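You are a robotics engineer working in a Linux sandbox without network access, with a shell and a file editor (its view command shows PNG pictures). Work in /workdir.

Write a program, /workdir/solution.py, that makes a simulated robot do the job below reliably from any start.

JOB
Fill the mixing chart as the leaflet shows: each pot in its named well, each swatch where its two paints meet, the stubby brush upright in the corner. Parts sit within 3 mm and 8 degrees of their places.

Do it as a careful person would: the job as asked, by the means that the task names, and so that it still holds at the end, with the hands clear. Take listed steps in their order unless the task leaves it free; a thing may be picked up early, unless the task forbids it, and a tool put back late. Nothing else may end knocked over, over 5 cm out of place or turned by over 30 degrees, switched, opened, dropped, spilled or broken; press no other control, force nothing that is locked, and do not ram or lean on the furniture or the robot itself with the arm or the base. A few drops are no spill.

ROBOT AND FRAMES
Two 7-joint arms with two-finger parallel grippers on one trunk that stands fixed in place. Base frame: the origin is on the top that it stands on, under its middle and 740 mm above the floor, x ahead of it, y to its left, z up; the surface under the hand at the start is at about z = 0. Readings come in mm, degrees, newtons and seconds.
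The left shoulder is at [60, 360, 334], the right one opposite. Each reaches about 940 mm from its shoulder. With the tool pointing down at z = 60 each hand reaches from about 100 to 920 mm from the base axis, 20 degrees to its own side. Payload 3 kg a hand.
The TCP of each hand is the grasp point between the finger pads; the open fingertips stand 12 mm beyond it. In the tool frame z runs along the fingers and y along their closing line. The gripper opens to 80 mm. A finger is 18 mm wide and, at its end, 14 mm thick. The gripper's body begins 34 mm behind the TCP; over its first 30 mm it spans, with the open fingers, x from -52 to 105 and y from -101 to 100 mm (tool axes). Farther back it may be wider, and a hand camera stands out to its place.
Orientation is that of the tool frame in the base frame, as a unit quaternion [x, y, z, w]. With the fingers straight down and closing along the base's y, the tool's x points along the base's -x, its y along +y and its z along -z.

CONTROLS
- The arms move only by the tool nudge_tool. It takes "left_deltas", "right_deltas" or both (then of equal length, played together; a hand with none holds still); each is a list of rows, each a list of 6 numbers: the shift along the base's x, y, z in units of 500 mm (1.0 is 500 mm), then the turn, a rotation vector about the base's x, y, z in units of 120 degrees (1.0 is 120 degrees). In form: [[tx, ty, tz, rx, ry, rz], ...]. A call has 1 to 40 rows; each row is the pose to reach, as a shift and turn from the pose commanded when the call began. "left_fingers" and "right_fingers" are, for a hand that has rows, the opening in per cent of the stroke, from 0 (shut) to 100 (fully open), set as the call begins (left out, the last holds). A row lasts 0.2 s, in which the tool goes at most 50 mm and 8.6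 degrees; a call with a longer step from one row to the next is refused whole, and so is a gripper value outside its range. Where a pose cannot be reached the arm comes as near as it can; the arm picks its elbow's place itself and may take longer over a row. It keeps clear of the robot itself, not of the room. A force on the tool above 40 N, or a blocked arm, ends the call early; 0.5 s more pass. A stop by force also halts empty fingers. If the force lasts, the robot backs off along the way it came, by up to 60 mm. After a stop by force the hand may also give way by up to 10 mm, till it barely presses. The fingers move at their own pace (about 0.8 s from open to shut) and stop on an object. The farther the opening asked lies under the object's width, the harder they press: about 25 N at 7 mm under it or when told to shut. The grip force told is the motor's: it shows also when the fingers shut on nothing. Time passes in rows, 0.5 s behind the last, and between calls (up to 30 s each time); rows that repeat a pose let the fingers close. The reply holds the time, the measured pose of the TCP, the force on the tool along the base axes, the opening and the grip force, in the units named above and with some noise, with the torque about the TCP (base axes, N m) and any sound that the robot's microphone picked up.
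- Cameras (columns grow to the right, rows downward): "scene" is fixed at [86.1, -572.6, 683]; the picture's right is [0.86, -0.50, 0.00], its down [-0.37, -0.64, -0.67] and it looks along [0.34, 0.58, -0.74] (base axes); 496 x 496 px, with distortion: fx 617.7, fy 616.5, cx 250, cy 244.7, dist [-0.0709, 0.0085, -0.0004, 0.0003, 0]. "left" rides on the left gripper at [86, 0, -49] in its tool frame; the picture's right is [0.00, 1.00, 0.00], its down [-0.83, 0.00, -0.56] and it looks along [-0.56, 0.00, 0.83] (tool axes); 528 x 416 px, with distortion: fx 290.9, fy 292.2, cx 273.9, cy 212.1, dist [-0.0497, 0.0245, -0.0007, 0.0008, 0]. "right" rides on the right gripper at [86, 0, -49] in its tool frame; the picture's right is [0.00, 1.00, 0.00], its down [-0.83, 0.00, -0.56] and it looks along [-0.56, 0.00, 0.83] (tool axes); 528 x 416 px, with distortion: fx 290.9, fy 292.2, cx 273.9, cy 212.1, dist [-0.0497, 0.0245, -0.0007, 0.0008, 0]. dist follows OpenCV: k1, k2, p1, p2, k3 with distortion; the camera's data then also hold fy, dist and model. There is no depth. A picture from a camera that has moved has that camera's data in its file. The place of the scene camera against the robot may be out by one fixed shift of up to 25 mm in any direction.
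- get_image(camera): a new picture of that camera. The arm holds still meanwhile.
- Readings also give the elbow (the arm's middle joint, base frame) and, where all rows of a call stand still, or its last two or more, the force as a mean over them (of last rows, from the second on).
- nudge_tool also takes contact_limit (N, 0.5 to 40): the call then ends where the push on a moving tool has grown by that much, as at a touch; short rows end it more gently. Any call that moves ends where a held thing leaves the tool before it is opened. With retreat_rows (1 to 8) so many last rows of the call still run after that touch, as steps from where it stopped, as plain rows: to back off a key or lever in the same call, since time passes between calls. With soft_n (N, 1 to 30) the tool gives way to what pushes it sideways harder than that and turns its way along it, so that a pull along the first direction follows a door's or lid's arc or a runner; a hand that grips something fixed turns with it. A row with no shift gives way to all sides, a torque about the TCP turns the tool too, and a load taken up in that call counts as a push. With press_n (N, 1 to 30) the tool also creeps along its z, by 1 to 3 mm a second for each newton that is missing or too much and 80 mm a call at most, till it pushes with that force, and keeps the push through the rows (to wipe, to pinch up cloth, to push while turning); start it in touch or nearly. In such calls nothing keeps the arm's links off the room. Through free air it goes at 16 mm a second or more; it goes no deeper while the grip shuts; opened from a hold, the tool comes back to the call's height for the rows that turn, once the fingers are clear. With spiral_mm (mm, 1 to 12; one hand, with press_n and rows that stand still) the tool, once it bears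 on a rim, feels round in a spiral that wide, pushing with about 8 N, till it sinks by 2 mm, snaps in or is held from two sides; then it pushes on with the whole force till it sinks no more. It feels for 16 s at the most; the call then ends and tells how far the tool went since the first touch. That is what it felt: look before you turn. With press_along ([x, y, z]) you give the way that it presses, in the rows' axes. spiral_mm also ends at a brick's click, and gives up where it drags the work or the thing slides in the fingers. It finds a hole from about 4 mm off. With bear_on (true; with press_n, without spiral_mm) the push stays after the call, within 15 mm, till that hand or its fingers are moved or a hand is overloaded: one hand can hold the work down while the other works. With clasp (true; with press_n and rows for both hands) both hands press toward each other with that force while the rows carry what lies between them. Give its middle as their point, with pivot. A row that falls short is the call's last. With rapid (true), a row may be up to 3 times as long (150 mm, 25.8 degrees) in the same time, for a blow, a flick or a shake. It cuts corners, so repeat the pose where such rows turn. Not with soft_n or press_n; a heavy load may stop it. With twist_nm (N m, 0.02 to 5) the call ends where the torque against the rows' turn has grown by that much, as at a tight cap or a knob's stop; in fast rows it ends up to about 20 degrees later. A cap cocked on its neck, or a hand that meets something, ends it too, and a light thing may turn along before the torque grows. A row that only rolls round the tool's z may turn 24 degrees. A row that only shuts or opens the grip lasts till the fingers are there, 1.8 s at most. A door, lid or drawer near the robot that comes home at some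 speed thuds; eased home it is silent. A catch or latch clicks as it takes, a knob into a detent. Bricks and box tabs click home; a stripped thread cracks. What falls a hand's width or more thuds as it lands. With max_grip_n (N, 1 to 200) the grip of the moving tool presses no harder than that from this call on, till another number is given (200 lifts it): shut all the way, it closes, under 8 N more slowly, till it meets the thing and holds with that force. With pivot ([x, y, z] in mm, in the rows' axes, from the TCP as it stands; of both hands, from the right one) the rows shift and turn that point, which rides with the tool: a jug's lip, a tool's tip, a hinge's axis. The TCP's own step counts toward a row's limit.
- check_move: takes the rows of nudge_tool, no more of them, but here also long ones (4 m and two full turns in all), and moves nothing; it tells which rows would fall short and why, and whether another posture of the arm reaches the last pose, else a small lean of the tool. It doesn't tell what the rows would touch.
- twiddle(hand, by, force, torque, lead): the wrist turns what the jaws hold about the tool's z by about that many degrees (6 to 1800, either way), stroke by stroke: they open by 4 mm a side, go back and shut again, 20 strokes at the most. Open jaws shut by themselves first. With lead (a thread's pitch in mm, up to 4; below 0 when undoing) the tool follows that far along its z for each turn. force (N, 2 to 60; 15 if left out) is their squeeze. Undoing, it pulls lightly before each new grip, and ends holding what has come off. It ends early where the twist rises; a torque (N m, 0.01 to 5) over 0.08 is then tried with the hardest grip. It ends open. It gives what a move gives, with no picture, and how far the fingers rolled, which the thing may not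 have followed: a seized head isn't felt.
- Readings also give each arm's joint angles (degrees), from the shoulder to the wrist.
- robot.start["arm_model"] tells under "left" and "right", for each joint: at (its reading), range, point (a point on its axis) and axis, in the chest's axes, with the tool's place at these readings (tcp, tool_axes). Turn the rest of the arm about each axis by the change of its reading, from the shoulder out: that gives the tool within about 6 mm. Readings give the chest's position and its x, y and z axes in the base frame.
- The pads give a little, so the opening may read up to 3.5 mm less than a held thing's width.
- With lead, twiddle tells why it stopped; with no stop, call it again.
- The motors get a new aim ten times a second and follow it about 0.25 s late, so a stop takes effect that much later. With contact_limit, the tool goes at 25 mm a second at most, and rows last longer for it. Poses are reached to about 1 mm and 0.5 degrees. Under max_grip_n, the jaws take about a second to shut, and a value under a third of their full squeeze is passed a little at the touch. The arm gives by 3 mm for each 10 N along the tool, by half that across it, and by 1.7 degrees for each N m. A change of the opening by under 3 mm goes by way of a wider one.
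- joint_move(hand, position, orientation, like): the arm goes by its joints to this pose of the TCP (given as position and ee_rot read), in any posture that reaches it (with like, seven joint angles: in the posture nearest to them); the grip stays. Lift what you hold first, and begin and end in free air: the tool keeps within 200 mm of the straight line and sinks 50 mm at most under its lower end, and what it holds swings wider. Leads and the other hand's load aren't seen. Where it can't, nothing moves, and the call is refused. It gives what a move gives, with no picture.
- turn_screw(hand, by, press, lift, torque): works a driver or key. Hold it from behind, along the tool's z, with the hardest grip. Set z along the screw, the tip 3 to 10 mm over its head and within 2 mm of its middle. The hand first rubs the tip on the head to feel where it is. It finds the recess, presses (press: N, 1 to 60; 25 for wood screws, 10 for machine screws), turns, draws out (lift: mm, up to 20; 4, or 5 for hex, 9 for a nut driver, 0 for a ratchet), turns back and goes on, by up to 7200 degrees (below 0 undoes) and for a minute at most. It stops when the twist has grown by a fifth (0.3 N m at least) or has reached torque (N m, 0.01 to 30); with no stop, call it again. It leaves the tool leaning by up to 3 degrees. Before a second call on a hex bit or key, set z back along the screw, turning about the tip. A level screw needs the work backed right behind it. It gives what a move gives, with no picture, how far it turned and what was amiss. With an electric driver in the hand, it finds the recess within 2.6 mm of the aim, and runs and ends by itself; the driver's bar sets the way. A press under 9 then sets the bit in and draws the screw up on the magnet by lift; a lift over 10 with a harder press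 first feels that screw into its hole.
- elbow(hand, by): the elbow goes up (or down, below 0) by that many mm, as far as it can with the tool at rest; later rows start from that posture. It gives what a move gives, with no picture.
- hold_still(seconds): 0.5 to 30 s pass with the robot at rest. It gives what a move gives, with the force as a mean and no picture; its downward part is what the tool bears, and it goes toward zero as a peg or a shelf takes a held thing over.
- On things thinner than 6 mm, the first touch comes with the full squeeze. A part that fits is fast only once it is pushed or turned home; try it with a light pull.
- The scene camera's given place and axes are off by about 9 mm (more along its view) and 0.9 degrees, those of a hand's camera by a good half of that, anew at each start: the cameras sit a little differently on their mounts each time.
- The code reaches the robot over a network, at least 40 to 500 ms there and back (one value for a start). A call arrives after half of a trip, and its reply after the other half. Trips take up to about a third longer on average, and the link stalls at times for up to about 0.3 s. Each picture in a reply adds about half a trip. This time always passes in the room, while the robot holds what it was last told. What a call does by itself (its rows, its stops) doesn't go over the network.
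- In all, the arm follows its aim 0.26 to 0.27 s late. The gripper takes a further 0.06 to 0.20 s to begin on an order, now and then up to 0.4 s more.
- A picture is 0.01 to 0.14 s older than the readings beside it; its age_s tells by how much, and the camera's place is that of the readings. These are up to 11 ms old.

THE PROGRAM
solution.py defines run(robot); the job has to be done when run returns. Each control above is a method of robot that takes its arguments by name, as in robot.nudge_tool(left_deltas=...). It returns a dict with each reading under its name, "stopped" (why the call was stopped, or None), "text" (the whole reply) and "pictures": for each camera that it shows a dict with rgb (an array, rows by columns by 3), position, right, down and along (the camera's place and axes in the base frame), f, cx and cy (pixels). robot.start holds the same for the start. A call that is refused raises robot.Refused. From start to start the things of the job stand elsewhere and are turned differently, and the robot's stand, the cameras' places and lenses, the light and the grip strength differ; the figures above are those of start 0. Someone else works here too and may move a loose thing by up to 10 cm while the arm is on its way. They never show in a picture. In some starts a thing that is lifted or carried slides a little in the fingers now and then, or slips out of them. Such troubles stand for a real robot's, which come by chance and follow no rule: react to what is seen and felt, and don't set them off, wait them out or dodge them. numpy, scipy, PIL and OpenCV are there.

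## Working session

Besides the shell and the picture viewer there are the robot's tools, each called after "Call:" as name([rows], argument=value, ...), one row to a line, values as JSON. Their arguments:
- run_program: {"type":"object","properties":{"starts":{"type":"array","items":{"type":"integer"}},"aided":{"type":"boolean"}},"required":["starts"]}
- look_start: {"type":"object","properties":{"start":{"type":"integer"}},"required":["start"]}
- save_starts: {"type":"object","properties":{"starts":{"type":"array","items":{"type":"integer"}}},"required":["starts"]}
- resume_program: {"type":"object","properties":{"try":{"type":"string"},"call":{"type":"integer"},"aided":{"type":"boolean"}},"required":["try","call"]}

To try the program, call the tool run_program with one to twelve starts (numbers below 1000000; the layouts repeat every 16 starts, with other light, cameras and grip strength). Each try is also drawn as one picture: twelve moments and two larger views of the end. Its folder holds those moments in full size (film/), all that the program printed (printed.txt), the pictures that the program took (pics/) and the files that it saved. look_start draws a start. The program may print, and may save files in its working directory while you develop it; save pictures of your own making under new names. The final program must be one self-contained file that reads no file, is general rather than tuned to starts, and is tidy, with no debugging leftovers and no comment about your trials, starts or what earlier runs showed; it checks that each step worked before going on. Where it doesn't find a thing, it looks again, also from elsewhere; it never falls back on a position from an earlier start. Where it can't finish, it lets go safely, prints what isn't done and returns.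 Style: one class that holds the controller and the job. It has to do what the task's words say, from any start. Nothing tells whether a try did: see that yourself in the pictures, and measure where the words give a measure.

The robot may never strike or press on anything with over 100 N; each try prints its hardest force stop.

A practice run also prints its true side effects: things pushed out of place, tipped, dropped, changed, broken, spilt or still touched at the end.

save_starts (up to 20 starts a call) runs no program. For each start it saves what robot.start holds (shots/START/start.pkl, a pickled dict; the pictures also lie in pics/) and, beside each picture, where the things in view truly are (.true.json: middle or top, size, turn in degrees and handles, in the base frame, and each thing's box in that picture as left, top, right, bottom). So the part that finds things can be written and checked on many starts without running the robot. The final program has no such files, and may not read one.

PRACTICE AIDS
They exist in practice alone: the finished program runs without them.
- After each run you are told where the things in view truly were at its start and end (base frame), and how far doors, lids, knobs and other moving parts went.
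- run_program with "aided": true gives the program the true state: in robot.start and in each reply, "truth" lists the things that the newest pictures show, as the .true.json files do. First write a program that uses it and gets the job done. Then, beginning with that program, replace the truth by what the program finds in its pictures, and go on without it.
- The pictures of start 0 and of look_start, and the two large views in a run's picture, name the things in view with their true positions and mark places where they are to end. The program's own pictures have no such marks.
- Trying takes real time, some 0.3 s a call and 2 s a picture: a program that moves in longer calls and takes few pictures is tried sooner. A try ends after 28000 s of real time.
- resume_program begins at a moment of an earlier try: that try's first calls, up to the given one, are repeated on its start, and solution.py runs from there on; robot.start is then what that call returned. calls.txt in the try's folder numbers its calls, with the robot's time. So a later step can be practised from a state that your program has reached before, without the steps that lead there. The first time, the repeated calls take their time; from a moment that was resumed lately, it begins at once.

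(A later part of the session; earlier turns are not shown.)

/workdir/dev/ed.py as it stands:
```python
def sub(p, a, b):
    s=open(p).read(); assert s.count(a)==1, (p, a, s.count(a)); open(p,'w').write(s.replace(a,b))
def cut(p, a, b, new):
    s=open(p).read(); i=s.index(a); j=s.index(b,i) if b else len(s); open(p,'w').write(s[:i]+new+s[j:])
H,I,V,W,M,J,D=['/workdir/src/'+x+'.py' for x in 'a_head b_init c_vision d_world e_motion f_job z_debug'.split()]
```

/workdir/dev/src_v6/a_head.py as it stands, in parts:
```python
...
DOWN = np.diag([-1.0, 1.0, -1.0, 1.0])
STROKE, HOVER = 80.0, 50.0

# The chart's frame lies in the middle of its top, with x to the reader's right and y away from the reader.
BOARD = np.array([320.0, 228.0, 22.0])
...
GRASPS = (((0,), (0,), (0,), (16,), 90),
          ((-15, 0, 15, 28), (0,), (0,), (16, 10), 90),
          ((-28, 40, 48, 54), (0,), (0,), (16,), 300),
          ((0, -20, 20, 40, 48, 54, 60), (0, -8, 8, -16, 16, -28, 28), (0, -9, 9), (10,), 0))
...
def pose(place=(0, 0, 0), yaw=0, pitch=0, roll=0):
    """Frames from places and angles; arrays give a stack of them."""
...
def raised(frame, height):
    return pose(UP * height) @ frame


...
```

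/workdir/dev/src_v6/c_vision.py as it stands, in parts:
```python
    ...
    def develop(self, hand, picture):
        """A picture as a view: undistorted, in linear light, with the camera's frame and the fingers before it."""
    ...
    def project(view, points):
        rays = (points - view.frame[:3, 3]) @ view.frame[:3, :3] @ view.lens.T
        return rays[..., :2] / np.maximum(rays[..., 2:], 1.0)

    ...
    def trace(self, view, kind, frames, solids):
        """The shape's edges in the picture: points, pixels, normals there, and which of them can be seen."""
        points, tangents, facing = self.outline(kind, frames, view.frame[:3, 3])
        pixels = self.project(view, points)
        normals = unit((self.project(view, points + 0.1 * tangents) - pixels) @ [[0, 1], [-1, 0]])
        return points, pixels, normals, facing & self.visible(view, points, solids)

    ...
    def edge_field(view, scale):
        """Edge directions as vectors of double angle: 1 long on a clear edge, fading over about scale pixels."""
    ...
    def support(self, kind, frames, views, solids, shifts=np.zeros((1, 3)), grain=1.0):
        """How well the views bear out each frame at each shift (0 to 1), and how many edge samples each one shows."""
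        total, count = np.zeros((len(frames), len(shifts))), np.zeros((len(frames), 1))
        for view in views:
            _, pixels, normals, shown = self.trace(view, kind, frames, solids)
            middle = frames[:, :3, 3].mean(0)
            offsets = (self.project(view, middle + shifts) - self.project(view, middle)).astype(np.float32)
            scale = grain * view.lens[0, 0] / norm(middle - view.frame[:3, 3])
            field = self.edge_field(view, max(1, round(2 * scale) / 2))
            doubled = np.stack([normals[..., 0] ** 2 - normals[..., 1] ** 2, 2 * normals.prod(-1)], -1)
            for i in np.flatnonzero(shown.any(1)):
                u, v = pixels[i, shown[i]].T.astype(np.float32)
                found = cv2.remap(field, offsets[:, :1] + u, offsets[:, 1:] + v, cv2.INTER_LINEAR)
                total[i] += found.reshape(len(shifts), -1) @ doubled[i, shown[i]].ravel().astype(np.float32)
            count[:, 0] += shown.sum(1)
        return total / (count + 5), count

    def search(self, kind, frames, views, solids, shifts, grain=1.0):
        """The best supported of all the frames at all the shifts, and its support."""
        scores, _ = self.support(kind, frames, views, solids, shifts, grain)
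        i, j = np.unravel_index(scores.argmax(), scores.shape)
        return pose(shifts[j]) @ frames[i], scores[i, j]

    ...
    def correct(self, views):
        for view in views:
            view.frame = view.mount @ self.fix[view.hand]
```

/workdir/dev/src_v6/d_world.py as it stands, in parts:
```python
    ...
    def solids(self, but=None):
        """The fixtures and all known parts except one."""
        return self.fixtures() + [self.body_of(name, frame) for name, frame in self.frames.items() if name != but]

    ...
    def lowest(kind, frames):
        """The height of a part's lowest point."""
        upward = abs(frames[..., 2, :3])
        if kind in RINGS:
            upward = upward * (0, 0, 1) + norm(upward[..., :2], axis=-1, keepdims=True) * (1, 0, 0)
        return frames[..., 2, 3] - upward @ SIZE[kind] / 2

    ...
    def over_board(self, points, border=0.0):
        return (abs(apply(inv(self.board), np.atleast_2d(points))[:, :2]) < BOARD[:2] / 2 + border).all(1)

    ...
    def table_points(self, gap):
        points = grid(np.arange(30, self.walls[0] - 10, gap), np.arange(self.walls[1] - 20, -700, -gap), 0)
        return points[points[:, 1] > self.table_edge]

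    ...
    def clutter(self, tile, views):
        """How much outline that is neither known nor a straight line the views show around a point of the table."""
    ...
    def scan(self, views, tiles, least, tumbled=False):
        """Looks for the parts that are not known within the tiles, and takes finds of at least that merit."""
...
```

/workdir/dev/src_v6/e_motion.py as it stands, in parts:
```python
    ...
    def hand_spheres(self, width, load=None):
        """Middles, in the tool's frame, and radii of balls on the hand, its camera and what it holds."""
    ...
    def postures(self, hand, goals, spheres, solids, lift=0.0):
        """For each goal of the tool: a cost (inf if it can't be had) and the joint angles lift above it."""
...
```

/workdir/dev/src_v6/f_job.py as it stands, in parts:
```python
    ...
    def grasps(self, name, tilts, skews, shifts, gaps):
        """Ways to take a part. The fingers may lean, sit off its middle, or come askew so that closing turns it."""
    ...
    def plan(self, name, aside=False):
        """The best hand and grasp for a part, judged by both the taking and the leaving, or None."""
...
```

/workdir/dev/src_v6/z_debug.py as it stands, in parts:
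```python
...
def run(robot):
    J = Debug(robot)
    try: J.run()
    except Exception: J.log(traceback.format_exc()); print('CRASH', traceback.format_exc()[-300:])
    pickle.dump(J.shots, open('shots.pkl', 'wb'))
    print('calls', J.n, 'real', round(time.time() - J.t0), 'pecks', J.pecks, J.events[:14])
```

Call:
run_program(starts=[112,113,115,116,117,119,120,122,124,125,126,127])

```text
start 112: the program ran to its end; ended at 1176 s after 514 calls; force stops 0; side effects: none; picture: runs/021_start112/film.png
truly, at the start (base frame, mm): yellow sample pot middle [359.0, 428.0, 17.0], turned -100.0 degrees; green sample pot middle [208.0, 467.0, 17.0], turned -47.0 degrees; black sample pot middle [428.0, 469.0, 17.0], turned -155.0 degrees; white sample pot middle [311.0, 374.0, 17.0], turned -149.0 degrees; blue sample pot middle [435.0, 374.0, 17.0], turned 80.0 degrees; red sample pot middle [368.0, 489.0, 17.0], turned -121.0 degrees; cream swatch middle [185.0, -203.0, 10.0], turned -21.0 degrees; pale pink swatch middle [380.0, -300.0, 10.0], turned 59.0 degrees; mint swatch middle [452.0, -195.0, 10.0], turned -137.0 degrees; grey swatch middle [386.0, -108.0, 10.0], turned -108.0 degrees; leaf green swatch middle [651.0, -74.0, 10.0], turned 120.0 degrees; violet swatch middle [273.0, -138.0, 10.0], turned 172.0 degrees; teal swatch middle [183.0, -58.0, 10.0], turned -142.0 degrees; navy swatch middle [485.0, -132.0, 10.0], turned 10.0 degrees; orange swatch middle [521.0, -224.0, 10.0], turned -164.0 degrees; crimson swatch middle [228.0, -289.0, 10.0], turned 40.0 degrees
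truly, at the end (base frame, mm): yellow sample pot middle [422.0, 232.0, 31.0], turned -130.0 degrees; magenta sample pot middle [421.0, 170.0, 31.0], turned -131.0 degrees; green sample pot middle [422.0, 107.0, 31.0], turned -108.0 degrees; black sample pot middle [421.0, 45.0, 31.0], turned 145.0 degrees; white sample pot middle [370.0, 294.0, 31.0], turned -149.0 degrees; blue sample pot middle [319.0, 295.0, 31.0], turned 95.0 degrees; red sample pot middle [270.0, 295.0, 31.0], turned -151.0 degrees; cream swatch middle [369.0, 232.0, 24.0], turned 90.0 degrees; pale pink swatch middle [369.0, 170.0, 24.0], turned 90.0 degrees; mint swatch middle [369.0, 108.0, 24.0], turned -90.0 degrees; grey swatch middle [369.0, 46.0, 24.0], turned -90.0 degrees; leaf green swatch middle [319.0, 232.0, 24.0], turned 90.0 degrees; violet swatch middle [319.0, 170.0, 24.0], turned -90.0 degrees; teal swatch middle [319.0, 108.0, 24.0], turned -90.0 degrees; navy swatch middle [320.0, 45.0, 24.0], turned 90.0 degrees; orange swatch middle [269.0, 232.0, 24.0], turned -90.0 degrees
The chart is complete.
calls 514 real 1916 pecks 34 ['295:not where it was: leaf green', 'seek leaf green']

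start 113: the program did not end by itself; ended at 96 s after 48 calls; force stops 0; side effects: none; picture: runs/021_start113/film.png
truly, at the start (base frame, mm): yellow sample pot middle [356.0, 554.0, 17.0], turned -5.0 degrees; magenta sample pot middle [355.0, 632.0, 17.0], turned -5.0 degrees; black sample pot middle [393.0, 462.0, 17.0], turned 178.0 degrees; white sample pot middle [298.0, 474.0, 17.0], turned -131.0 degrees; blue sample pot middle [464.0, 467.0, 17.0], turned -79.0 degrees; cream swatch middle [134.0, -92.0, 10.0], turned -41.0 degrees; pale pink swatch middle [397.0, -307.0, 10.0], turned 25.0 degrees; mint swatch middle [172.0, 222.0, 10.0], turned 149.0 degrees; grey swatch middle [82.0, 78.0, 10.0], turned 160.0 degrees; leaf green swatch middle [528.0, -257.0, 10.0], turned 62.0 degrees; violet swatch middle [487.0, -346.0, 10.0], turned 71.0 degrees; teal swatch middle [303.0, -44.0, 10.0], turned -138.0 degrees; navy swatch middle [166.0, 23.0, 10.0], turned 42.0 degrees; orange swatch middle [275.0, -240.0, 10.0], turned -120.0 degrees; crimson swatch middle [478.0, -57.0, 10.0], turned 47.0 degrees; brown swatch middle [477.0, -153.0, 10.0], turned -179.0 degrees
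truly, at the end (base frame, mm): yellow sample pot middle [356.0, 554.0, 17.0], turned -5.0 degrees; magenta sample pot middle [355.0, 632.0, 17.0], turned -5.0 degrees; black sample pot middle [393.0, 462.0, 17.0], turned 178.0 degrees; white sample pot middle [298.0, 474.0, 17.0], turned -131.0 degrees; blue sample pot middle [464.0, 467.0, 17.0], turned -79.0 degrees; cream swatch middle [134.0, -92.0, 10.0], turned -41.0 degrees; pale pink swatch middle [397.0, -307.0, 10.0], turned 25.0 degrees; mint swatch middle [172.0, 222.0, 10.0], turned 149.0 degrees; grey swatch middle [82.0, 78.0, 10.0], turned 160.0 degrees; violet swatch middle [487.0, -346.0, 10.0], turned 71.0 degrees; teal swatch middle [303.0, -44.0, 10.0], turned -138.0 degrees; navy swatch middle [166.0, 23.0, 10.0], turned 42.0 degrees; orange swatch middle [275.0, -240.0, 10.0], turned -120.0 degrees; crimson swatch middle [478.0, -57.0, 10.0], turned 47.0 degrees; brown swatch middle [477.0, -153.0, 10.0], turned -179.0 degrees; maroon swatch middle [193.0, -262.0, 10.0], turned 143.0 degrees

start 115: the program ran to its end; ended at 1476 s after 656 calls; force stops 0; side effects: none; picture: runs/021_start115/film.png
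truly, at the start (base frame, mm): yellow sample pot middle [318.0, 410.0, 17.0], turned -165.0 degrees; magenta sample pot middle [576.0, 389.0, 17.0], turned -171.0 degrees; green sample pot middle [201.0, 430.0, 17.0], turned 126.0 degrees; black sample pot middle [297.0, 354.0, 17.0], turned 47.0 degrees; white sample pot middle [449.0, 372.0, 17.0], turned 12.0 degrees; blue sample pot middle [221.0, 285.0, 17.0], turned 45.0 degrees; red sample pot middle [359.0, 296.0, 17.0], turned -131.0 degrees; cream swatch middle [256.0, -155.0, 10.0], turned -131.0 degrees; pale pink swatch middle [110.0, 65.0, 10.0], turned 47.0 degrees; mint swatch middle [209.0, -335.0, 10.0], turned 28.0 degrees; grey swatch middle [453.0, 95.0, 10.0], turned -43.0 degrees; leaf green swatch middle [332.0, -183.0, 10.0], turned 53.0 degrees; violet swatch middle [476.0, -337.0, 10.0], turned 119.0 degrees; teal swatch middle [381.0, -249.0, 10.0], turned -104.0 degrees; navy swatch middle [192.0, -212.0, 10.0], turned 98.0 degrees; orange swatch middle [345.0, -319.0, 10.0], turned 130.0 degrees
truly, at the end (base frame, mm): yellow sample pot middle [370.0, 131.0, 31.0], turned 151.0 degrees; magenta sample pot middle [370.0, 70.0, 31.0], turned 145.0 degrees; green sample pot middle [371.0, 8.0, 31.0], turned 68.0 degrees; black sample pot middle [372.0, -54.0, 31.0], turned 17.0 degrees; white sample pot middle [318.0, 195.0, 31.0], turned 13.0 degrees; blue sample pot middle [268.0, 194.0, 31.0], turned -31.0 degrees; red sample pot middle [217.0, 194.0, 31.0], turned -115.0 degrees; cream swatch middle [318.0, 131.0, 24.0], turned -90.0 degrees; pale pink swatch middle [318.0, 69.0, 24.0], turned 90.0 degrees; mint swatch middle [319.0, 7.0, 24.0], turned -89.0 degrees; grey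 swatch middle [320.0, -55.0, 24.0], turned -90.0 degrees; leaf green swatch middle [268.0, 131.0, 24.0], turned 90.0 degrees; violet swatch middle [268.0, 69.0, 24.0], turned -89.0 degrees; teal swatch middle [269.0, 7.0, 24.0], turned -89.0 degrees; navy swatch middle [269.0, -55.0, 24.0], turned 90.0 degrees; orange swatch middle [218.0, 130.0, 24.0], turned 91.0 degrees
The chart is complete.
calls 656 real 2232 pecks 48 ['126:green pot slipped out of fingers', 'seek green pot', '141:not where it was: green pot', 'seek green pot', '166:slid', '272:right arm refuses way', '281:right arm refuses way', '588:slid']

start 116: the program ran to its end; ended at 1161 s after 571 calls; force stops 0; side effects: none; picture: runs/021_start116/film.png
truly, at the start (base frame, mm): magenta sample pot middle [200.0, 483.0, 17.0], turned -27.0 degrees; green sample pot middle [309.0, 464.0, 17.0], turned -36.0 degrees; black sample pot middle [207.0, 579.0, 17.0], turned 172.0 degrees; white sample pot middle [398.0, 482.0, 17.0], turned 45.0 degrees; blue sample pot middle [307.0, 634.0, 17.0], turned -18.0 degrees; red sample pot middle [487.0, 550.0, 17.0], turned -162.0 degrees; cream swatch middle [259.0, -135.0, 10.0], turned 104.0 degrees; pale pink swatch middle [315.0, -314.0, 10.0], turned -139.0 degrees; mint swatch middle [160.0, -163.0, 10.0], turned 65.0 degrees; grey swatch middle [391.0, -109.0, 10.0], turned -136.0 degrees; leaf green swatch middle [188.0, -9.0, 10.0], turned 176.0 degrees; violet swatch middle [289.0, -43.0, 10.0], turned 146.0 degrees; teal swatch middle [439.0, -38.0, 10.0], turned -170.0 degrees; navy swatch middle [525.0, -83.0, 10.0], turned -86.0 degrees; orange swatch middle [225.0, -226.0, 10.0], turned 133.0 degrees;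 crimson swatch middle [325.0, -203.0, 10.0], turned 132.0 degrees
truly, at the end (base frame, mm): yellow sample pot middle [419.0, 231.0, 31.0], turned 113.0 degrees; magenta sample pot middle [419.0, 169.0, 31.0], turned -102.0 degrees; green sample pot middle [418.0, 107.0, 31.0], turned -96.0 degrees; black sample pot middle [418.0, 45.0, 31.0], turned 66.0 degrees; white sample pot middle [368.0, 294.0, 31.0], turned -51.0 degrees; blue sample pot middle [318.0, 296.0, 31.0], turned -33.0 degrees; red sample pot middle [268.0, 296.0, 31.0], turned 167.0 degrees; cream swatch middle [367.0, 231.0, 24.0], turned 89.0 degrees; pale pink swatch middle [367.0, 170.0, 24.0], turned -91.0 degrees; mint swatch middle [366.0, 108.0, 24.0], turned 89.0 degrees; grey swatch middle [366.0, 45.0, 24.0], turned -91.0 degrees; leaf green swatch middle [317.0, 231.0, 24.0], turned 89.0 degrees; violet swatch middle [317.0, 170.0, 24.0], turned 89.0 degrees; teal swatch middle [316.0, 108.0, 24.0], turned -91.0 degrees; navy swatch middle [316.0, 46.0, 24.0], turned -91.0 degrees; orange swatch middle [267.0, 232.0, 24.0], turned 89.0 degrees
The chart is complete.
calls 571 real 2014 pecks 45 ['163:white pot slipped out of fingers', 'seek white pot', '201:white pot slipped out of fingers', 'seek white pot', '297:slid', '453:slid']

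start 117: the program ran to its end; ended at 1197 s after 606 calls; force stops 0; side effects: none; picture: runs/021_start117/film.png
truly, at the start (base frame, mm): yellow sample pot middle [411.0, 386.0, 17.0], turned -155.0 degrees; magenta sample pot middle [185.0, 271.0, 17.0], turned 53.0 degrees; green sample pot middle [212.0, 409.0, 17.0], turned 144.0 degrees; black sample pot middle [292.0, 367.0, 17.0], turned -46.0 degrees; white sample pot middle [508.0, 276.0, 17.0], turned -77.0 degrees; blue sample pot middle [488.0, 350.0, 17.0], turned -24.0 degrees; red sample pot middle [589.0, 376.0, 17.0], turned 150.0 degrees; cream swatch middle [489.0, -201.0, 10.0], turned 180.0 degrees; pale pink swatch middle [240.0, -221.0, 10.0], turned -171.0 degrees; mint swatch middle [380.0, -86.0, 10.0], turned 6.0 degrees; grey swatch middle [448.0, -306.0, 10.0], turned 61.0 degrees; leaf green swatch middle [282.0, -99.0, 10.0], turned 61.0 degrees; violet swatch middle [239.0, -359.0, 10.0], turned -69.0 degrees; teal swatch middle [435.0, -418.0, 10.0], turned -166.0 degrees; navy swatch middle [298.0, -309.0, 10.0], turned -51.0 degrees; orange swatch middle [148.0, -42.0, 10.0], turned -145.0 degrees
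truly, at the end (base frame, mm): yellow sample pot middle [420.0, 180.0, 31.0], turned 176.0 degrees; magenta sample pot middle [421.0, 119.0, 31.0], turned 37.0 degrees; green sample pot middle [421.0, 57.0, 31.0], turned 99.0 degrees; black sample pot middle [422.0, -5.0, 31.0], turned -76.0 degrees; white sample pot middle [368.0, 244.0, 31.0], turned -77.0 degrees; blue sample pot middle [318.0, 244.0, 31.0], turned -9.0 degrees; red sample pot middle [268.0, 243.0, 31.0], turned 75.0 degrees; cream swatch middle [369.0, 181.0, 24.0], turned -90.0 degrees; pale pink swatch middle [369.0, 118.0, 24.0], turned -90.0 degrees; mint swatch middle [369.0, 57.0, 24.0], turned 90.0 degrees; grey swatch middle [369.0, -6.0, 24.0], turned 90.0 degrees; leaf green swatch middle [318.0, 180.0, 24.0], turned 90.0 degrees; violet swatch middle [318.0, 119.0, 24.0], turned -90.0 degrees; teal swatch middle [319.0, 56.0, 24.0], turned -90.0 degrees; navy swatch middle [319.0, -6.0, 24.0], turned -90.0 degrees; orange swatch middle [268.0, 180.0, 24.0], turned -90.0 degrees
The chart is complete.
calls 606 real 2181 pecks 45 ['109:right arm refuses way', '314:grey slipped out of fingers', 'seek grey', '344:slid', '472:slid']

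start 119: the program ran to its end; ended at 1188 s after 587 calls; force stops 0; side effects: none; picture: runs/021_start119/film.png
truly, at the start (base frame, mm): yellow sample pot middle [502.0, 225.0, 17.0], turned 48.0 degrees; magenta sample pot middle [393.0, 384.0, 17.0], turned -68.0 degrees; green sample pot middle [377.0, 475.0, 17.0], turned 4.0 degrees; black sample pot middle [286.0, 434.0, 17.0], turned 96.0 degrees; white sample pot middle [483.0, 541.0, 17.0], turned 3.0 degrees; blue sample pot middle [282.0, 545.0, 17.0], turned -67.0 degrees; red sample pot middle [425.0, 554.0, 17.0], turned 156.0 degrees; cream swatch middle [431.0, -194.0, 10.0], turned -52.0 degrees; pale pink swatch middle [159.0, 238.0, 10.0], turned 131.0 degrees; mint swatch middle [223.0, -43.0, 10.0], turned -103.0 degrees; grey swatch middle [308.0, -105.0, 10.0], turned -112.0 degrees; leaf green swatch middle [617.0, -167.0, 10.0], turned 72.0 degrees; violet swatch middle [150.0, 67.0, 10.0], turned -106.0 degrees; teal swatch middle [504.0, -92.0, 10.0], turned -177.0 degrees; navy swatch middle [105.0, -144.0, 10.0], turned -179.0 degrees; orange swatch middle [311.0, -275.0, 10.0], turned -7.0 degrees
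truly, at the end (base frame, mm): yellow sample pot middle [419.0, 231.0, 31.0], turned 49.0 degrees; magenta sample pot middle [420.0, 169.0, 31.0], turned -98.0 degrees; green sample pot middle [420.0, 107.0, 31.0], turned -56.0 degrees; black sample pot middle [421.0, 45.0, 31.0], turned 36.0 degrees; white sample pot middle [367.0, 294.0, 31.0], turned -26.0 degrees; blue sample pot middle [317.0, 294.0, 31.0], turned -111.0 degrees; red sample pot middle [267.0, 294.0, 31.0], turned 110.0 degrees; cream swatch middle [368.0, 230.0, 24.0], turned -90.0 degrees; pale pink swatch middle [368.0, 168.0, 24.0], turned 90.0 degrees; mint swatch middle [369.0, 107.0, 24.0], turned -90.0 degrees; grey swatch middle [369.0, 44.0, 24.0], turned -90.0 degrees; leaf green swatch middle [317.0, 231.0, 24.0], turned 90.0 degrees; violet swatch middle [318.0, 168.0, 24.0], turned -90.0 degrees; teal swatch middle [318.0, 107.0, 24.0], turned -90.0 degrees; navy swatch middle [319.0, 44.0, 24.0], turned 90.0 degrees; orange swatch middle [268.0, 230.0, 24.0], turned 90.0 degrees
The chart is complete.
calls 587 real 2102 pecks 46 ['397:slid', '406:right arm refuses way', '427:slid', '499:brown slipped out of fingers', 'seek brown', '567:slid']

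start 120: the program did not end by itself; ended at 107 s after 52 calls; force stops 0; side effects: none; picture: runs/021_start120/film.png
truly, at the start (base frame, mm): yellow sample pot middle [178.0, 182.0, 17.0], turned -34.0 degrees; magenta sample pot middle [453.0, 267.0, 17.0], turned 77.0 degrees; green sample pot middle [428.0, 437.0, 17.0], turned 35.0 degrees; black sample pot middle [273.0, 351.0, 17.0], turned 110.0 degrees; white sample pot middle [549.0, 271.0, 17.0], turned -107.0 degrees; blue sample pot middle [263.0, 416.0, 17.0], turned 3.0 degrees; red sample pot middle [340.0, 283.0, 17.0], turned 101.0 degrees; cream swatch middle [125.0, -239.0, 10.0], turned 88.0 degrees; pale pink swatch middle [171.0, 4.0, 10.0], turned 44.0 degrees; mint swatch middle [470.0, -430.0, 10.0], turned 76.0 degrees; grey swatch middle [586.0, -261.0, 10.0], turned -39.0 degrees; leaf green swatch middle [401.0, -370.0, 10.0], turned -83.0 degrees; violet swatch middle [264.0, -185.0, 10.0], turned 8.0 degrees; teal swatch middle [516.0, -222.0, 10.0], turned 9.0 degrees; navy swatch middle [259.0, -508.0, 10.0], turned -76.0 degrees; orange swatch middle [160.0, -163.0, 10.0], turned -92.0 degrees
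truly, at the end (base frame, mm): yellow sample pot middle [178.0, 182.0, 17.0], turned -34.0 degrees; magenta sample pot middle [453.0, 267.0, 17.0], turned 77.0 degrees; green sample pot middle [428.0, 437.0, 17.0], turned 35.0 degrees; black sample pot middle [273.0, 351.0, 17.0], turned 110.0 degrees; white sample pot middle [549.0, 271.0, 17.0], turned -107.0 degrees; blue sample pot middle [263.0, 416.0, 17.0], turned 3.0 degrees; red sample pot middle [340.0, 283.0, 17.0], turned 101.0 degrees; cream swatch middle [125.0, -239.0, 10.0], turned 88.0 degrees; pale pink swatch middle [171.0, 4.0, 10.0], turned 44.0 degrees; grey swatch middle [586.0, -261.0, 10.0], turned -39.0 degrees; leaf green swatch middle [401.0, -370.0, 10.0], turned -83.0 degrees; violet swatch middle [264.0, -185.0, 10.0], turned 8.0 degrees; teal swatch middle [516.0, -222.0, 10.0], turned 9.0 degrees; orange swatch middle [160.0, -163.0, 10.0], turned -92.0 degrees; crimson swatch middle [260.0, -434.0, 10.0], turned -110.0 degrees; brown swatch middle [373.0, -283.0, 10.0], turned -11.0 degrees

start 122: the program did not end by itself; ended at 104 s after 50 calls; force stops 0; side effects: none; picture: runs/021_start122/film.png
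truly, at the start (base frame, mm): yellow sample pot middle [275.0, 535.0, 17.0], turned 74.0 degrees; magenta sample pot middle [488.0, 647.0, 17.0], turned -65.0 degrees; green sample pot middle [466.0, 499.0, 17.0], turned -92.0 degrees; white sample pot middle [238.0, 604.0, 17.0], turned -19.0 degrees; blue sample pot middle [403.0, 442.0, 17.0], turned 166.0 degrees; red sample pot middle [363.0, 387.0, 17.0], turned 40.0 degrees; cream swatch middle [182.0, 3.0, 10.0], turned -165.0 degrees; pale pink swatch middle [102.0, -54.0, 10.0], turned -14.0 degrees; mint swatch middle [369.0, -206.0, 10.0], turned -153.0 degrees; grey swatch middle [512.0, -192.0, 10.0], turned -106.0 degrees; leaf green swatch middle [498.0, -93.0, 10.0], turned 117.0 degrees; violet swatch middle [265.0, -70.0, 10.0], turned 121.0 degrees; teal swatch middle [352.0, -52.0, 10.0], turned 177.0 degrees; navy swatch middle [41.0, -149.0, 10.0], turned -49.0 degrees; orange swatch middle [360.0, -289.0, 10.0], turned 171.0 degrees; crimson swatch middle [328.0, -343.0, 10.0], turned 99.0 degrees
truly, at the end (base frame, mm): yellow sample pot middle [275.0, 535.0, 17.0], turned 74.0 degrees; magenta sample pot middle [488.0, 647.0, 17.0], turned -65.0 degrees; white sample pot middle [238.0, 604.0, 17.0], turned -19.0 degrees; blue sample pot middle [403.0, 442.0, 17.0], turned 166.0 degrees; red sample pot middle [363.0, 387.0, 17.0], turned 40.0 degrees; cream swatch middle [182.0, 3.0, 10.0], turned -165.0 degrees; pale pink swatch middle [102.0, -54.0, 10.0], turned -14.0 degrees; mint swatch middle [369.0, -206.0, 10.0], turned -153.0 degrees; grey swatch middle [512.0, -192.0, 10.0], turned -106.0 degrees; leaf green swatch middle [498.0, -93.0, 10.0], turned 117.0 degrees; violet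 swatch middle [265.0, -70.0, 10.0], turned 121.0 degrees; teal swatch middle [352.0, -52.0, 10.0], turned 177.0 degrees; navy swatch middle [41.0, -149.0, 10.0], turned -49.0 degrees; orange swatch middle [360.0, -289.0, 10.0], turned 171.0 degrees; brown swatch middle [437.0, -45.0, 10.0], turned -48.0 degrees; maroon swatch middle [169.0, 161.0, 10.0], turned -103.0 degrees

start 124: the program ran to its end; ended at 1321 s after 663 calls; force stops 0; side effects: none; picture: runs/021_start124/film.png
truly, at the start (base frame, mm): yellow sample pot middle [93.0, 185.0, 17.0], turned 49.0 degrees; magenta sample pot middle [658.0, 288.0, 17.0], turned 54.0 degrees; green sample pot middle [504.0, 419.0, 17.0], turned -124.0 degrees; black sample pot middle [463.0, 311.0, 17.0], turned 159.0 degrees; white sample pot middle [388.0, 278.0, 17.0], turned 68.0 degrees; blue sample pot middle [308.0, 270.0, 17.0], turned -29.0 degrees; red sample pot middle [175.0, 149.0, 17.0], turned -64.0 degrees; cream swatch middle [103.0, -16.0, 10.0], turned 50.0 degrees; pale pink swatch middle [267.0, -176.0, 10.0], turned -164.0 degrees; mint swatch middle [141.0, -73.0, 10.0], turned -176.0 degrees; grey swatch middle [348.0, -238.0, 10.0], turned 155.0 degrees; leaf green swatch middle [338.0, -171.0, 10.0], turned 16.0 degrees; violet swatch middle [189.0, 37.0, 10.0], turned 144.0 degrees; teal swatch middle [432.0, -138.0, 10.0], turned -139.0 degrees; navy swatch middle [405.0, -337.0, 10.0], turned 82.0 degrees; orange swatch middle [220.0, -258.0, 10.0], turned -23.0 degrees
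truly, at the end (base frame, mm): yellow sample pot middle [420.0, 132.0, 31.0], turned 1.0 degrees; magenta sample pot middle [421.0, 70.0, 31.0], turned -67.0 degrees; green sample pot middle [422.0, 8.0, 31.0], turned -169.0 degrees; black sample pot middle [421.0, -55.0, 31.0], turned 114.0 degrees; white sample pot middle [369.0, 195.0, 31.0], turned 69.0 degrees; blue sample pot middle [320.0, 195.0, 31.0], turned -33.0 degrees; red sample pot middle [269.0, 195.0, 31.0], turned -79.0 degrees; cream swatch middle [369.0, 132.0, 24.0], turned -90.0 degrees; pale pink swatch middle [369.0, 70.0, 24.0], turned -90.0 degrees; mint swatch middle [369.0, 8.0, 24.0], turned -90.0 degrees; grey swatch middle [369.0, -54.0, 24.0], turned 90.0 degrees; leaf green swatch middle [319.0, 132.0, 24.0], turned 90.0 degrees; violet swatch middle [319.0, 70.0, 24.0], turned 90.0 degrees; teal swatch middle [319.0, 8.0, 24.0], turned -90.0 degrees; navy swatch middle [319.0, -54.0, 24.0], turned 90.0 degrees; orange swatch middle [269.0, 132.0, 24.0], turned 90.0 degrees
The chart is complete.
calls 663 real 2493 pecks 36 ['85:right arm refuses way', '92:right arm refuses way', '98:not where it was: yellow pot', 'seek yellow pot', '280:cream slipped out of fingers', 'seek cream', '360:pale pink slipped out of fingers', 'seek pale pink', '592:maroon slipped out of fingers', 'seek maroon', '630:no clear way for arm']

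start 125: the program ran to its end; ended at 942 s after 518 calls; force stops 0; side effects: none; picture: runs/021_start125/film.png
truly, at the start (base frame, mm): yellow sample pot middle [256.0, 349.0, 17.0], turned -169.0 degrees; magenta sample pot middle [405.0, 267.0, 17.0], turned 124.0 degrees; green sample pot middle [243.0, 193.0, 17.0], turned -175.0 degrees; black sample pot middle [159.0, 67.0, 17.0], turned -106.0 degrees; white sample pot middle [170.0, -16.0, 17.0], turned 7.0 degrees; blue sample pot middle [487.0, 200.0, 17.0], turned 75.0 degrees; red sample pot middle [329.0, 243.0, 17.0], turned -36.0 degrees; cream swatch middle [408.0, -309.0, 10.0], turned -49.0 degrees; pale pink swatch middle [396.0, -442.0, 10.0], turned 177.0 degrees; mint swatch middle [463.0, -312.0, 10.0], turned -78.0 degrees; grey swatch middle [225.0, -292.0, 10.0], turned -118.0 degrees; leaf green swatch middle [322.0, -260.0, 10.0], turned -29.0 degrees; violet swatch middle [370.0, -378.0, 10.0], turned 107.0 degrees; teal swatch middle [420.0, -237.0, 10.0], turned -130.0 degrees; navy swatch middle [512.0, -517.0, 10.0], turned 151.0 degrees; orange swatch middle [304.0, -433.0, 10.0], turned -166.0 degrees
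truly, at the end (base frame, mm): yellow sample pot middle [421.0, 32.0, 31.0], turned -124.0 degrees; magenta sample pot middle [422.0, -30.0, 31.0], turned 94.0 degrees; green sample pot middle [421.0, -92.0, 31.0], turned 155.0 degrees; black sample pot middle [421.0, -154.0, 31.0], turned -151.0 degrees; white sample pot middle [369.0, 95.0, 31.0], turned -8.0 degrees; blue sample pot middle [319.0, 96.0, 31.0], turned 75.0 degrees; red sample pot middle [269.0, 95.0, 31.0], turned -43.0 degrees; cream swatch middle [369.0, 32.0, 24.0], turned -90.0 degrees; pale pink swatch middle [369.0, -30.0, 24.0], turned -90.0 degrees; mint swatch middle [369.0, -92.0, 24.0], turned -90.0 degrees; grey swatch middle [369.0, -154.0, 24.0], turned 90.0 degrees; leaf green swatch middle [319.0, 32.0, 24.0], turned -90.0 degrees; violet swatch middle [319.0, -30.0, 24.0], turned 90.0 degrees; teal swatch middle [319.0, -92.0, 24.0], turned -90.0 degrees; navy swatch middle [319.0, -154.0, 24.0], turned -90.0 degrees; orange swatch middle [269.0, 32.0, 24.0], turned -90.0 degrees
The chart is complete.
calls 518 real 1648 pecks 31 ['91:no clear way for arm', '115:not where it was: red pot', 'seek red pot']

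start 126: the program ran to its end; ended at 1296 s after 566 calls; force stops 0; side effects: none; picture: runs/021_start126/film.png
truly, at the start (base frame, mm): yellow sample pot middle [274.0, 487.0, 17.0], turned -109.0 degrees; magenta sample pot middle [428.0, 400.0, 17.0], turned 47.0 degrees; green sample pot middle [211.0, 401.0, 17.0], turned -31.0 degrees; black sample pot middle [388.0, 511.0, 17.0], turned 54.0 degrees; white sample pot middle [458.0, 508.0, 17.0], turned -62.0 degrees; blue sample pot middle [313.0, 433.0, 17.0], turned 3.0 degrees; red sample pot middle [258.0, 544.0, 17.0], turned 67.0 degrees; cream swatch middle [257.0, -109.0, 10.0], turned 33.0 degrees; pale pink swatch middle [414.0, -110.0, 10.0], turned 159.0 degrees; mint swatch middle [323.0, -135.0, 10.0], turned -14.0 degrees; grey swatch middle [304.0, -57.0, 10.0], turned -6.0 degrees; leaf green swatch middle [428.0, -185.0, 10.0], turned 39.0 degrees; violet swatch middle [391.0, -260.0, 10.0], turned 137.0 degrees; teal swatch middle [482.0, -30.0, 10.0], turned 78.0 degrees; navy swatch middle [606.0, -130.0, 10.0], turned 95.0 degrees; orange swatch middle [159.0, -19.0, 10.0], turned 78.0 degrees
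truly, at the end (base frame, mm): yellow sample pot middle [421.0, 233.0, 31.0], turned -169.0 degrees; magenta sample pot middle [422.0, 170.0, 31.0], turned 18.0 degrees; green sample pot middle [422.0, 108.0, 31.0], turned -75.0 degrees; black sample pot middle [422.0, 45.0, 31.0], turned -125.0 degrees; white sample pot middle [368.0, 295.0, 31.0], turned -108.0 degrees; blue sample pot middle [319.0, 295.0, 31.0], turned -27.0 degrees; red sample pot middle [269.0, 295.0, 31.0], turned -87.0 degrees; cream swatch middle [369.0, 232.0, 24.0], turned 90.0 degrees; pale pink swatch middle [369.0, 170.0, 24.0], turned -90.0 degrees; mint swatch middle [369.0, 108.0, 24.0], turned 90.0 degrees; grey swatch middle [369.0, 46.0, 24.0], turned -90.0 degrees; leaf green swatch middle [319.0, 232.0, 24.0], turned 90.0 degrees; violet swatch middle [319.0, 170.0, 24.0], turned -90.0 degrees; teal swatch middle [319.0, 108.0, 24.0], turned 90.0 degrees; navy swatch middle [319.0, 46.0, 24.0], turned 90.0 degrees; orange swatch middle [269.0, 232.0, 24.0], turned 90.0 degrees
The chart is complete.
calls 566 real 2007 pecks 31 ['139:black pot slipped out of fingers', 'seek black pot', 'seek black pot', '251:red pot slipped out of fingers', 'seek red pot']

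start 127: the program ran to its end; ended at 941 s after 499 calls; force stops 0; side effects: none; picture: runs/021_start127/film.png
truly, at the start (base frame, mm): yellow sample pot middle [115.0, 176.0, 17.0], turned -84.0 degrees; magenta sample pot middle [459.0, 504.0, 17.0], turned 77.0 degrees; green sample pot middle [283.0, 471.0, 17.0], turned -175.0 degrees; black sample pot middle [565.0, 411.0, 17.0], turned -98.0 degrees; white sample pot middle [478.0, 390.0, 17.0], turned -141.0 degrees; blue sample pot middle [348.0, 521.0, 17.0], turned 146.0 degrees; red sample pot middle [187.0, 194.0, 17.0], turned -119.0 degrees; cream swatch middle [190.0, -70.0, 10.0], turned -6.0 degrees; pale pink swatch middle [502.0, 111.0, 10.0], turned 96.0 degrees; mint swatch middle [441.0, -380.0, 10.0], turned -105.0 degrees; grey swatch middle [363.0, -116.0, 10.0], turned -141.0 degrees; leaf green swatch middle [334.0, -235.0, 10.0], turned -148.0 degrees; violet swatch middle [268.0, -97.0, 10.0], turned -3.0 degrees; teal swatch middle [512.0, -303.0, 10.0], turned -101.0 degrees; navy swatch middle [420.0, -314.0, 10.0], turned 65.0 degrees; orange swatch middle [579.0, -201.0, 10.0], turned 103.0 degrees
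truly, at the end (base frame, mm): yellow sample pot middle [421.0, 182.0, 31.0], turned -114.0 degrees; magenta sample pot middle [422.0, 120.0, 31.0], turned 16.0 degrees; green sample pot middle [421.0, 58.0, 31.0], turned 125.0 degrees; black sample pot middle [421.0, -4.0, 31.0], turned -142.0 degrees; white sample pot middle [370.0, 245.0, 31.0], turned -171.0 degrees; blue sample pot middle [319.0, 245.0, 31.0], turned 86.0 degrees; red sample pot middle [269.0, 246.0, 31.0], turned -119.0 degrees; cream swatch middle [369.0, 182.0, 24.0], turned 90.0 degrees; pale pink swatch middle [369.0, 120.0, 24.0], turned 90.0 degrees; mint swatch middle [369.0, 58.0, 24.0], turned -90.0 degrees; grey swatch middle [369.0, -4.0, 24.0], turned -90.0 degrees; leaf green swatch middle [319.0, 182.0, 24.0], turned -90.0 degrees; violet swatch middle [319.0, 120.0, 24.0], turned 90.0 degrees; teal swatch middle [319.0, 58.0, 24.0], turned -90.0 degrees; navy swatch middle [319.0, -4.0, 24.0], turned 90.0 degrees; orange swatch middle [269.0, 182.0, 24.0], turned 90.0 degrees
The chart is complete.
calls 499 real 1718 pecks 26 ['390:slid', '434:slid']
```

```bash
cd /workdir; for s in 113 120 122; do echo == $s; ls -la runs/021_start$s | head -20; cat runs/021_start$s/printed.txt | tail -5; tail -4 runs/021_start$s/log.txt | cut -c1-220; tail -3 runs/021_start$s/calls.txt | cut -c1-200; done; for s in 112 115 116 117 119 124 125 126 127; do echo == $s; grep -n -m4 -E "CAL|ROOM" runs/021_start$s/log.txt | cut -c1-100; done; free -m; nproc
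```

```text
== 113
total 1236
drwxr-xr-x  4 agent agent    4096 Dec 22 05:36 .
drwxr-xr-x 86 agent agent    4096 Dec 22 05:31 ..
-rw-r--r--  1 agent agent     980 Jan  1  1970 calls.txt
drwxr-xr-x  2 agent agent    4096 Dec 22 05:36 film
-rw-r--r--  1 agent agent 1151407 Jan  1  1970 film.png
-rw-r--r--  1 agent agent    3234 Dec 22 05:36 log.txt
drwxr-xr-x  2 agent agent    4096 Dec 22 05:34 pics
-rw-r--r--  1 agent agent       0 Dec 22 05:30 printed.txt
-rw-r--r--  1 agent agent   84441 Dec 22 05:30 solution.py
  46   94.2   204   jm right [427.7 173.4 127.4] y0 t49 err 0.2 dq 2.0 [38. 56. 11. 66. 25. 94. 41.] w 80.0 arm [5.] 
  48   95.4   206   look right 13
  48   95.4   271 CAL True 11 [351.25 170.42  22.02] -89.99 [array([ 1.12, -0.45,  1.42,  0.04,  0.06, -0.38]), array([-3.3 , -4.18, -5.42, -0.16, -0.01,  0.04])]
  48   95.4   329 CAL True 11 [351.25 170.42  22.04] -89.99 [array([ 1.12, -0.44,  1.4 ,  0.04,  0.06, -0.38]), array([-3.29, -4.17, -5.44, -0.16, -0.01,  0.04])]
46 94.2 s joint_move
47 95.4 s hold_still
48 95.5 s get_image
== 120
total 1228
drwxr-xr-x  4 agent agent    4096 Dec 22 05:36 .
drwxr-xr-x 86 agent agent    4096 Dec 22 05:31 ..
-rw-r--r--  1 agent agent    1071 Jan  1  1970 calls.txt
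drwxr-xr-x  2 agent agent    4096 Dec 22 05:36 film
-rw-r--r--  1 agent agent 1145345 Jan  1  1970 film.png
-rw-r--r--  1 agent agent    3743 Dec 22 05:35 log.txt
drwxr-xr-x  2 agent agent    4096 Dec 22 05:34 pics
-rw-r--r--  1 agent agent       0 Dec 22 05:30 printed.txt
-rw-r--r--  1 agent agent   84441 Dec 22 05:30 solution.py
  50  105.7   213   jm right [425.2  15.5 126.6] y0 t49 err 0.5 dq 1.0 [ 30.  36.   6. 100.  23.  87.  26.] w 80.0 arm [32.] 
  52  106.9   215   look right 13
  52  106.9   260 CAL True 11 [350.33  20.37  22.03] -90.03 [array([ 2.83, -0.63, 11.35,  0.65, -0.24, -0.03]), array([0.98, 1.5 , 3.27, 0.52, 0.49, 0.02])]
  52  106.9   316 CAL True 11 [350.33  20.37  22.06] -90.03 [array([ 2.84, -0.62, 11.32,  0.65, -0.24, -0.04]), array([0.97, 1.51, 3.24, 0.52, 0.49, 0.01])]
50 105.7 s joint_move
51 106.9 s hold_still
52 107.1 s get_image
== 122
total 1260
drwxr-xr-x  4 agent agent    4096 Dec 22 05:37 .
drwxr-xr-x 86 agent agent    4096 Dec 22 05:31 ..
-rw-r--r--  1 agent agent    1025 Jan  1  1970 calls.txt
drwxr-xr-x  2 agent agent    4096 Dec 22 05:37 film
-rw-r--r--  1 agent agent 1177127 Jan  1  1970 film.png
-rw-r--r--  1 agent agent    3492 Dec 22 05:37 log.txt
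drwxr-xr-x  2 agent agent    4096 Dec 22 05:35 pics
-rw-r--r--  1 agent agent       0 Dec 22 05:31 printed.txt
-rw-r--r--  1 agent agent   84441 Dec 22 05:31 solution.py
  48  102.1   208   jm right [418.3 168.6 127.3] y0 t49 err 0.3 dq 1.0 [39. 53. 10. 71. 26. 92. 40.] w 79.8 arm [32.] 
  50  103.3   210   look right 13
  50  103.3   278 CAL True 11 [351.31 169.69  22.01] -89.98 [array([ 0.37, -3.73,  1.76, -0.49, -0.23,  0.08]), array([ 3.8 ,  3.74, -5.68, -0.47, -0.32, -0.34])]
  50  103.3   340 CAL True 11 [351.31 169.69  22.01] -89.98 [array([ 0.36, -3.72,  1.75, -0.49, -0.23,  0.08]), array([ 3.81,  3.76, -5.68, -0.46, -0.33, -0.34])]
48 102.1 s joint_move
49 103.3 s hold_still
50 103.4 s get_image
== 112
11:  15   48.6   152 ROOM [737. 776.] -414 [533. 222.   9.]
36:  49  112.1   259 CAL True 11 [351.39 170.62  22.02] -89.98 [array([ 2.7 ,  1.  ,  0.14,  0.02, -
37:  49  112.1   313 CAL True 11 [351.39 170.62  22.05] -89.98 [array([ 2.68,  1.  ,  0.12,  0.02, -
38:  49  112.1   333 ROOM [743. 778.] -421 [535. 204.   6.]
== 115
12:  16   49.6   141 ROOM [697. 679.] -532 [501.  66.   6.]
39:  52  113.6   227 CAL True 11 [300.59  69.38  22.03] -90.0 [array([ 4.7 , -1.6 ,  1.35,  0.05, -0
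40:  52  113.6   268 CAL True 11 [300.6   69.38  22.06] -90.0 [array([ 4.69, -1.58,  1.32,  0.05, -0
41:  52  113.6   289 ROOM [693. 676.] -526 [491.  68.   7.]
== 116
11:  15   43.7   147 ROOM [752. 780.] -428 [536. 197.   8.]
36:  49   95.5   256 CAL True 11 [350.5  170.16  22.02] -89.97 [array([ 2.5 , -3.34, 10.  ,  0.16,  
37:  49   95.5   311 CAL True 11 [350.5  170.16  22.04] -89.98 [array([ 2.52, -3.34,  9.98,  0.16,  
38:  49   95.5   330 ROOM [741. 768.] -425 [527. 186.   6.]
== 117
12:  16   43.3   138 ROOM [735. 736.] -478 [555.  71.   6.]
39:  52   98.8   220 CAL True 11 [351.75 119.73  22.02] -89.97 [array([-0.23, -5.73,  4.07,  0.1 , -
40:  52   98.8   257 CAL True 11 [351.75 119.73  22.04] -89.97 [array([-0.22, -5.74,  4.04,  0.1 , -
41:  52   98.8   274 ROOM [741. 724.] -472 [555.  73.   6.]
== 119
11:  15   43.2   150 ROOM [742. 785.] -420 [542. 173.   7.]
37:  50   97.9   279 CAL True 11 [350.58 170.59  22.02] -90.03 [array([-0.48, -3.  ,  8.17,  0.49,  
38:  50   97.9   340 CAL True 11 [350.57 170.59  22.04] -90.03 [array([-0.47, -3.  ,  8.14,  0.49,  
39:  50   97.9   358 ROOM [742. 769.] -421 [542. 169.   6.]
== 124
11:  15   44.0   144 ROOM [738. 676.] -526 [526. -20.   8.]
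37:  50   99.3   280 CAL True 11 [351.45  69.79  22.03] -90.05 [array([ 3.67, -0.78, -4.86,  0.16, -
38:  50   99.3   340 CAL True 11 [351.44  69.78  22.05] -90.07 [array([ 3.73, -0.82, -4.91,  0.15, -
39:  50   99.3   349 ROOM [742. 674.] -525 [532. -15.   6.]
== 125
14:  18   48.2   147 ROOM [738. 567.] -620 [532. -15.   6.]
41:  54  102.1   283 CAL True 11 [350.7  -30.83  22.03] -90.0 [array([-0.02,  4.88, -3.26, -0.09,  0
42:  54  102.1   344 CAL True 11 [350.7  -30.83  22.06] -90.0 [array([-0.04,  4.89, -3.28, -0.09,  0
43:  54  102.1   355 ROOM [741. 573.] -623 [533. -18.   7.]
== 126
11:  15   48.7   146 ROOM [752. 754.] -430 [562. 169.   5.]
37:  50  112.1   293 CAL True 11 [351.37 169.68  22.02] -90.04 [array([-1.33,  1.96, -5.59,  0.07, -
38:  50  112.1   344 CAL True 11 [351.37 169.68  22.04] -90.04 [array([-1.32,  1.99, -5.6 ,  0.08, -
39:  50  112.1   352 ROOM [743. 765.] -422 [553. 170.   6.]
== 127
11:  15   43.3   148 ROOM [736. 737.] -477 [542. 108.   6.]
38:  51   94.7   269 CAL True 11 [350.24 120.4   22.03] -90.04 [array([-5.64, -2.91,  0.95, -0.47, -
39:  51   94.7   331 CAL True 11 [350.24 120.39  22.05] -90.04 [array([-5.65, -2.9 ,  0.93, -0.47, -
40:  51   94.7   350 ROOM [741. 733.] -475 [541. 110.   7.]
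               total        used        free      shared  buff/cache   available
Mem:            3984         358        3583          13         270        3626
Swap:              0           0           0
2
```

```bash
cd /workdir; python3 - <<'E'
exec(open('/workdir/dev/ed.py').read())
s=open(V).read()
a=s.index("        total, count = np.zeros((len(frames), len(shifts)))"); b=s.index("    def search(self")
new='''        total, count = np.zeros((len(frames), len(shifts))), np.zeros((len(frames), 1))
        middle = frames[:, :3, 3].mean(0)
        for view, first in product(views, range(0, len(frames), BATCH)):
            _, pixels, normals, shown = self.trace(view, kind, frames[first:first + BATCH], solids)
            offsets = (self.project(view, middle + shifts) - self.project(view, middle)).astype(np.float32)
            scale = grain * view.lens[0, 0] / norm(middle - view.frame[:3, 3])
            field = self.edge_field(view, max(1, round(2 * scale) / 2))
            doubled = np.stack([normals[..., 0] ** 2 - normals[..., 1] ** 2, 2 * normals.prod(-1)], -1)
            for i in np.flatnonzero(shown.any(1)):
                u, v = pixels[i, shown[i]].T.astype(np.float32)
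                found = cv2.remap(field, offsets[:, :1] + u, offsets[:, 1:] + v, cv2.INTER_LINEAR)
                total[first + i] += found.reshape(len(shifts), -1) @ doubled[i, shown[i]].ravel().astype(np.float32)
            count[first:first + BATCH, 0] += shown.sum(1)
        return total / (count + 5), count

'''
open(V,'w').write(s[:a]+new+s[b:])
sub(H,"STROKE, HOVER = 80.0, 50.0\n","STROKE, HOVER = 80.0, 50.0\nBATCH = 100  # Frames traced at once, which bounds the memory used.\n")
sub(D,"print('calls', J.n, 'real', round(time.time() - J.t0),","import resource; print('calls', J.n, 'real', round(time.time() - J.t0), 'MB', resource.getrusage(0).ru_maxrss >> 10,")
E
cat >> /tmp/m.py <<'E'
for s in S[14:22]:
    J.state.update(s['state']); V.append(J.develop(s['hand'],s['pic']))
J.frames={}; J.correct(V)
tiles = J.table_points(36); tiles = tiles[~J.over_board(tiles, -10)]
m('scan',lambda:J.scan(V, sorted(tiles, key=lambda tile: -J.clutter(tile, V)), 0.1)); print(len(J.frames),[len(v.fields) for v in V], {f.dtype for v in V for f in v.fields.values()}, V[0].light.dtype)
near=J.frames.pop('mint swatch')[:3,3]; J.frames.pop('brush')
m('tumbled',lambda:J.scan(V, J.tiles(near,60), 0.25, tumbled=True))
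m('plan',lambda:J.plan('yellow pot'))
T=pose((300,-200,0),30,90); J.frames['mint swatch']=raised(T,-J.lowest('swatch',T))
G=J.grasps('mint swatch',*GRASPS[3][:4]); print(len(G))
m('postures',lambda:J.postures('right',np.array([g.tool for g in G]),J.hand_spheres(40),J.solids(),HOVER))
G=J.grasps('yellow pot',*GRASPS[3][:4]); print(len(G))
m('postures',lambda:J.postures('left',np.array([g.tool for g in G]),J.hand_spheres(40),J.solids(),HOVER))
E
OMP_NUM_THREADS=1 python3 /tmp/m.py; awk 'length>120' src/[a-y]_*.py
```

```text
cal 17.0s peak MB 85 rss 287
leaf 2.0s peak MB 26 rss 295
[534.85 204.02   5.8 ]
room 2.4s peak MB 26 rss 299
[np.float64(742.8483883663731), np.float64(777.6198871597361)] -421.3801128402639
board 17.0s peak MB 82 rss 360
scan 56.2s peak MB 60 rss 360
20 [2, 3, 2, 2, 3, 4, 5, 4, 5, 3, 4, 5, 4, 5, 2, 2, 2, 2, 2, 2, 2, 2] {dtype('float32')} float32
tumbled 7.6s peak MB 26 rss 363
plan 25.0s peak MB 1 rss 363
336
postures 1.4s peak MB 4 rss 363
1008
postures 4.6s peak MB 14 rss 363
```

```bash
cd /workdir; cat dev/ends.py; python3 dev/ends.py 021
```

```text
import sys,glob,os,cv2,numpy as np
ims=[]
for r in sorted(glob.glob(f'/workdir/runs/{sys.argv[1]}_start*'),key=lambda r:int(r.split('start')[1])):
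    fs=sorted(glob.glob(r+'/pics/*_left.png')+glob.glob(r+'/pics/*_right.png'),key=lambda f:int(os.path.basename(f).split('_')[0]))
    I=cv2.imread(fs[int(sys.argv[2]) if len(sys.argv)>2 else -3])[::-1,::-1][40:380,44:484].copy()
    cv2.putText(I,r.split('start')[1],(5,22),0,.8,(0,0,255),2); ims.append(I)
while len(ims)%4: ims.append(0*ims[0])
cv2.imwrite('/workdir/pics/m.png',np.vstack([np.hstack(ims[i:i+4]) for i in range(0,len(ims),4)]))
```

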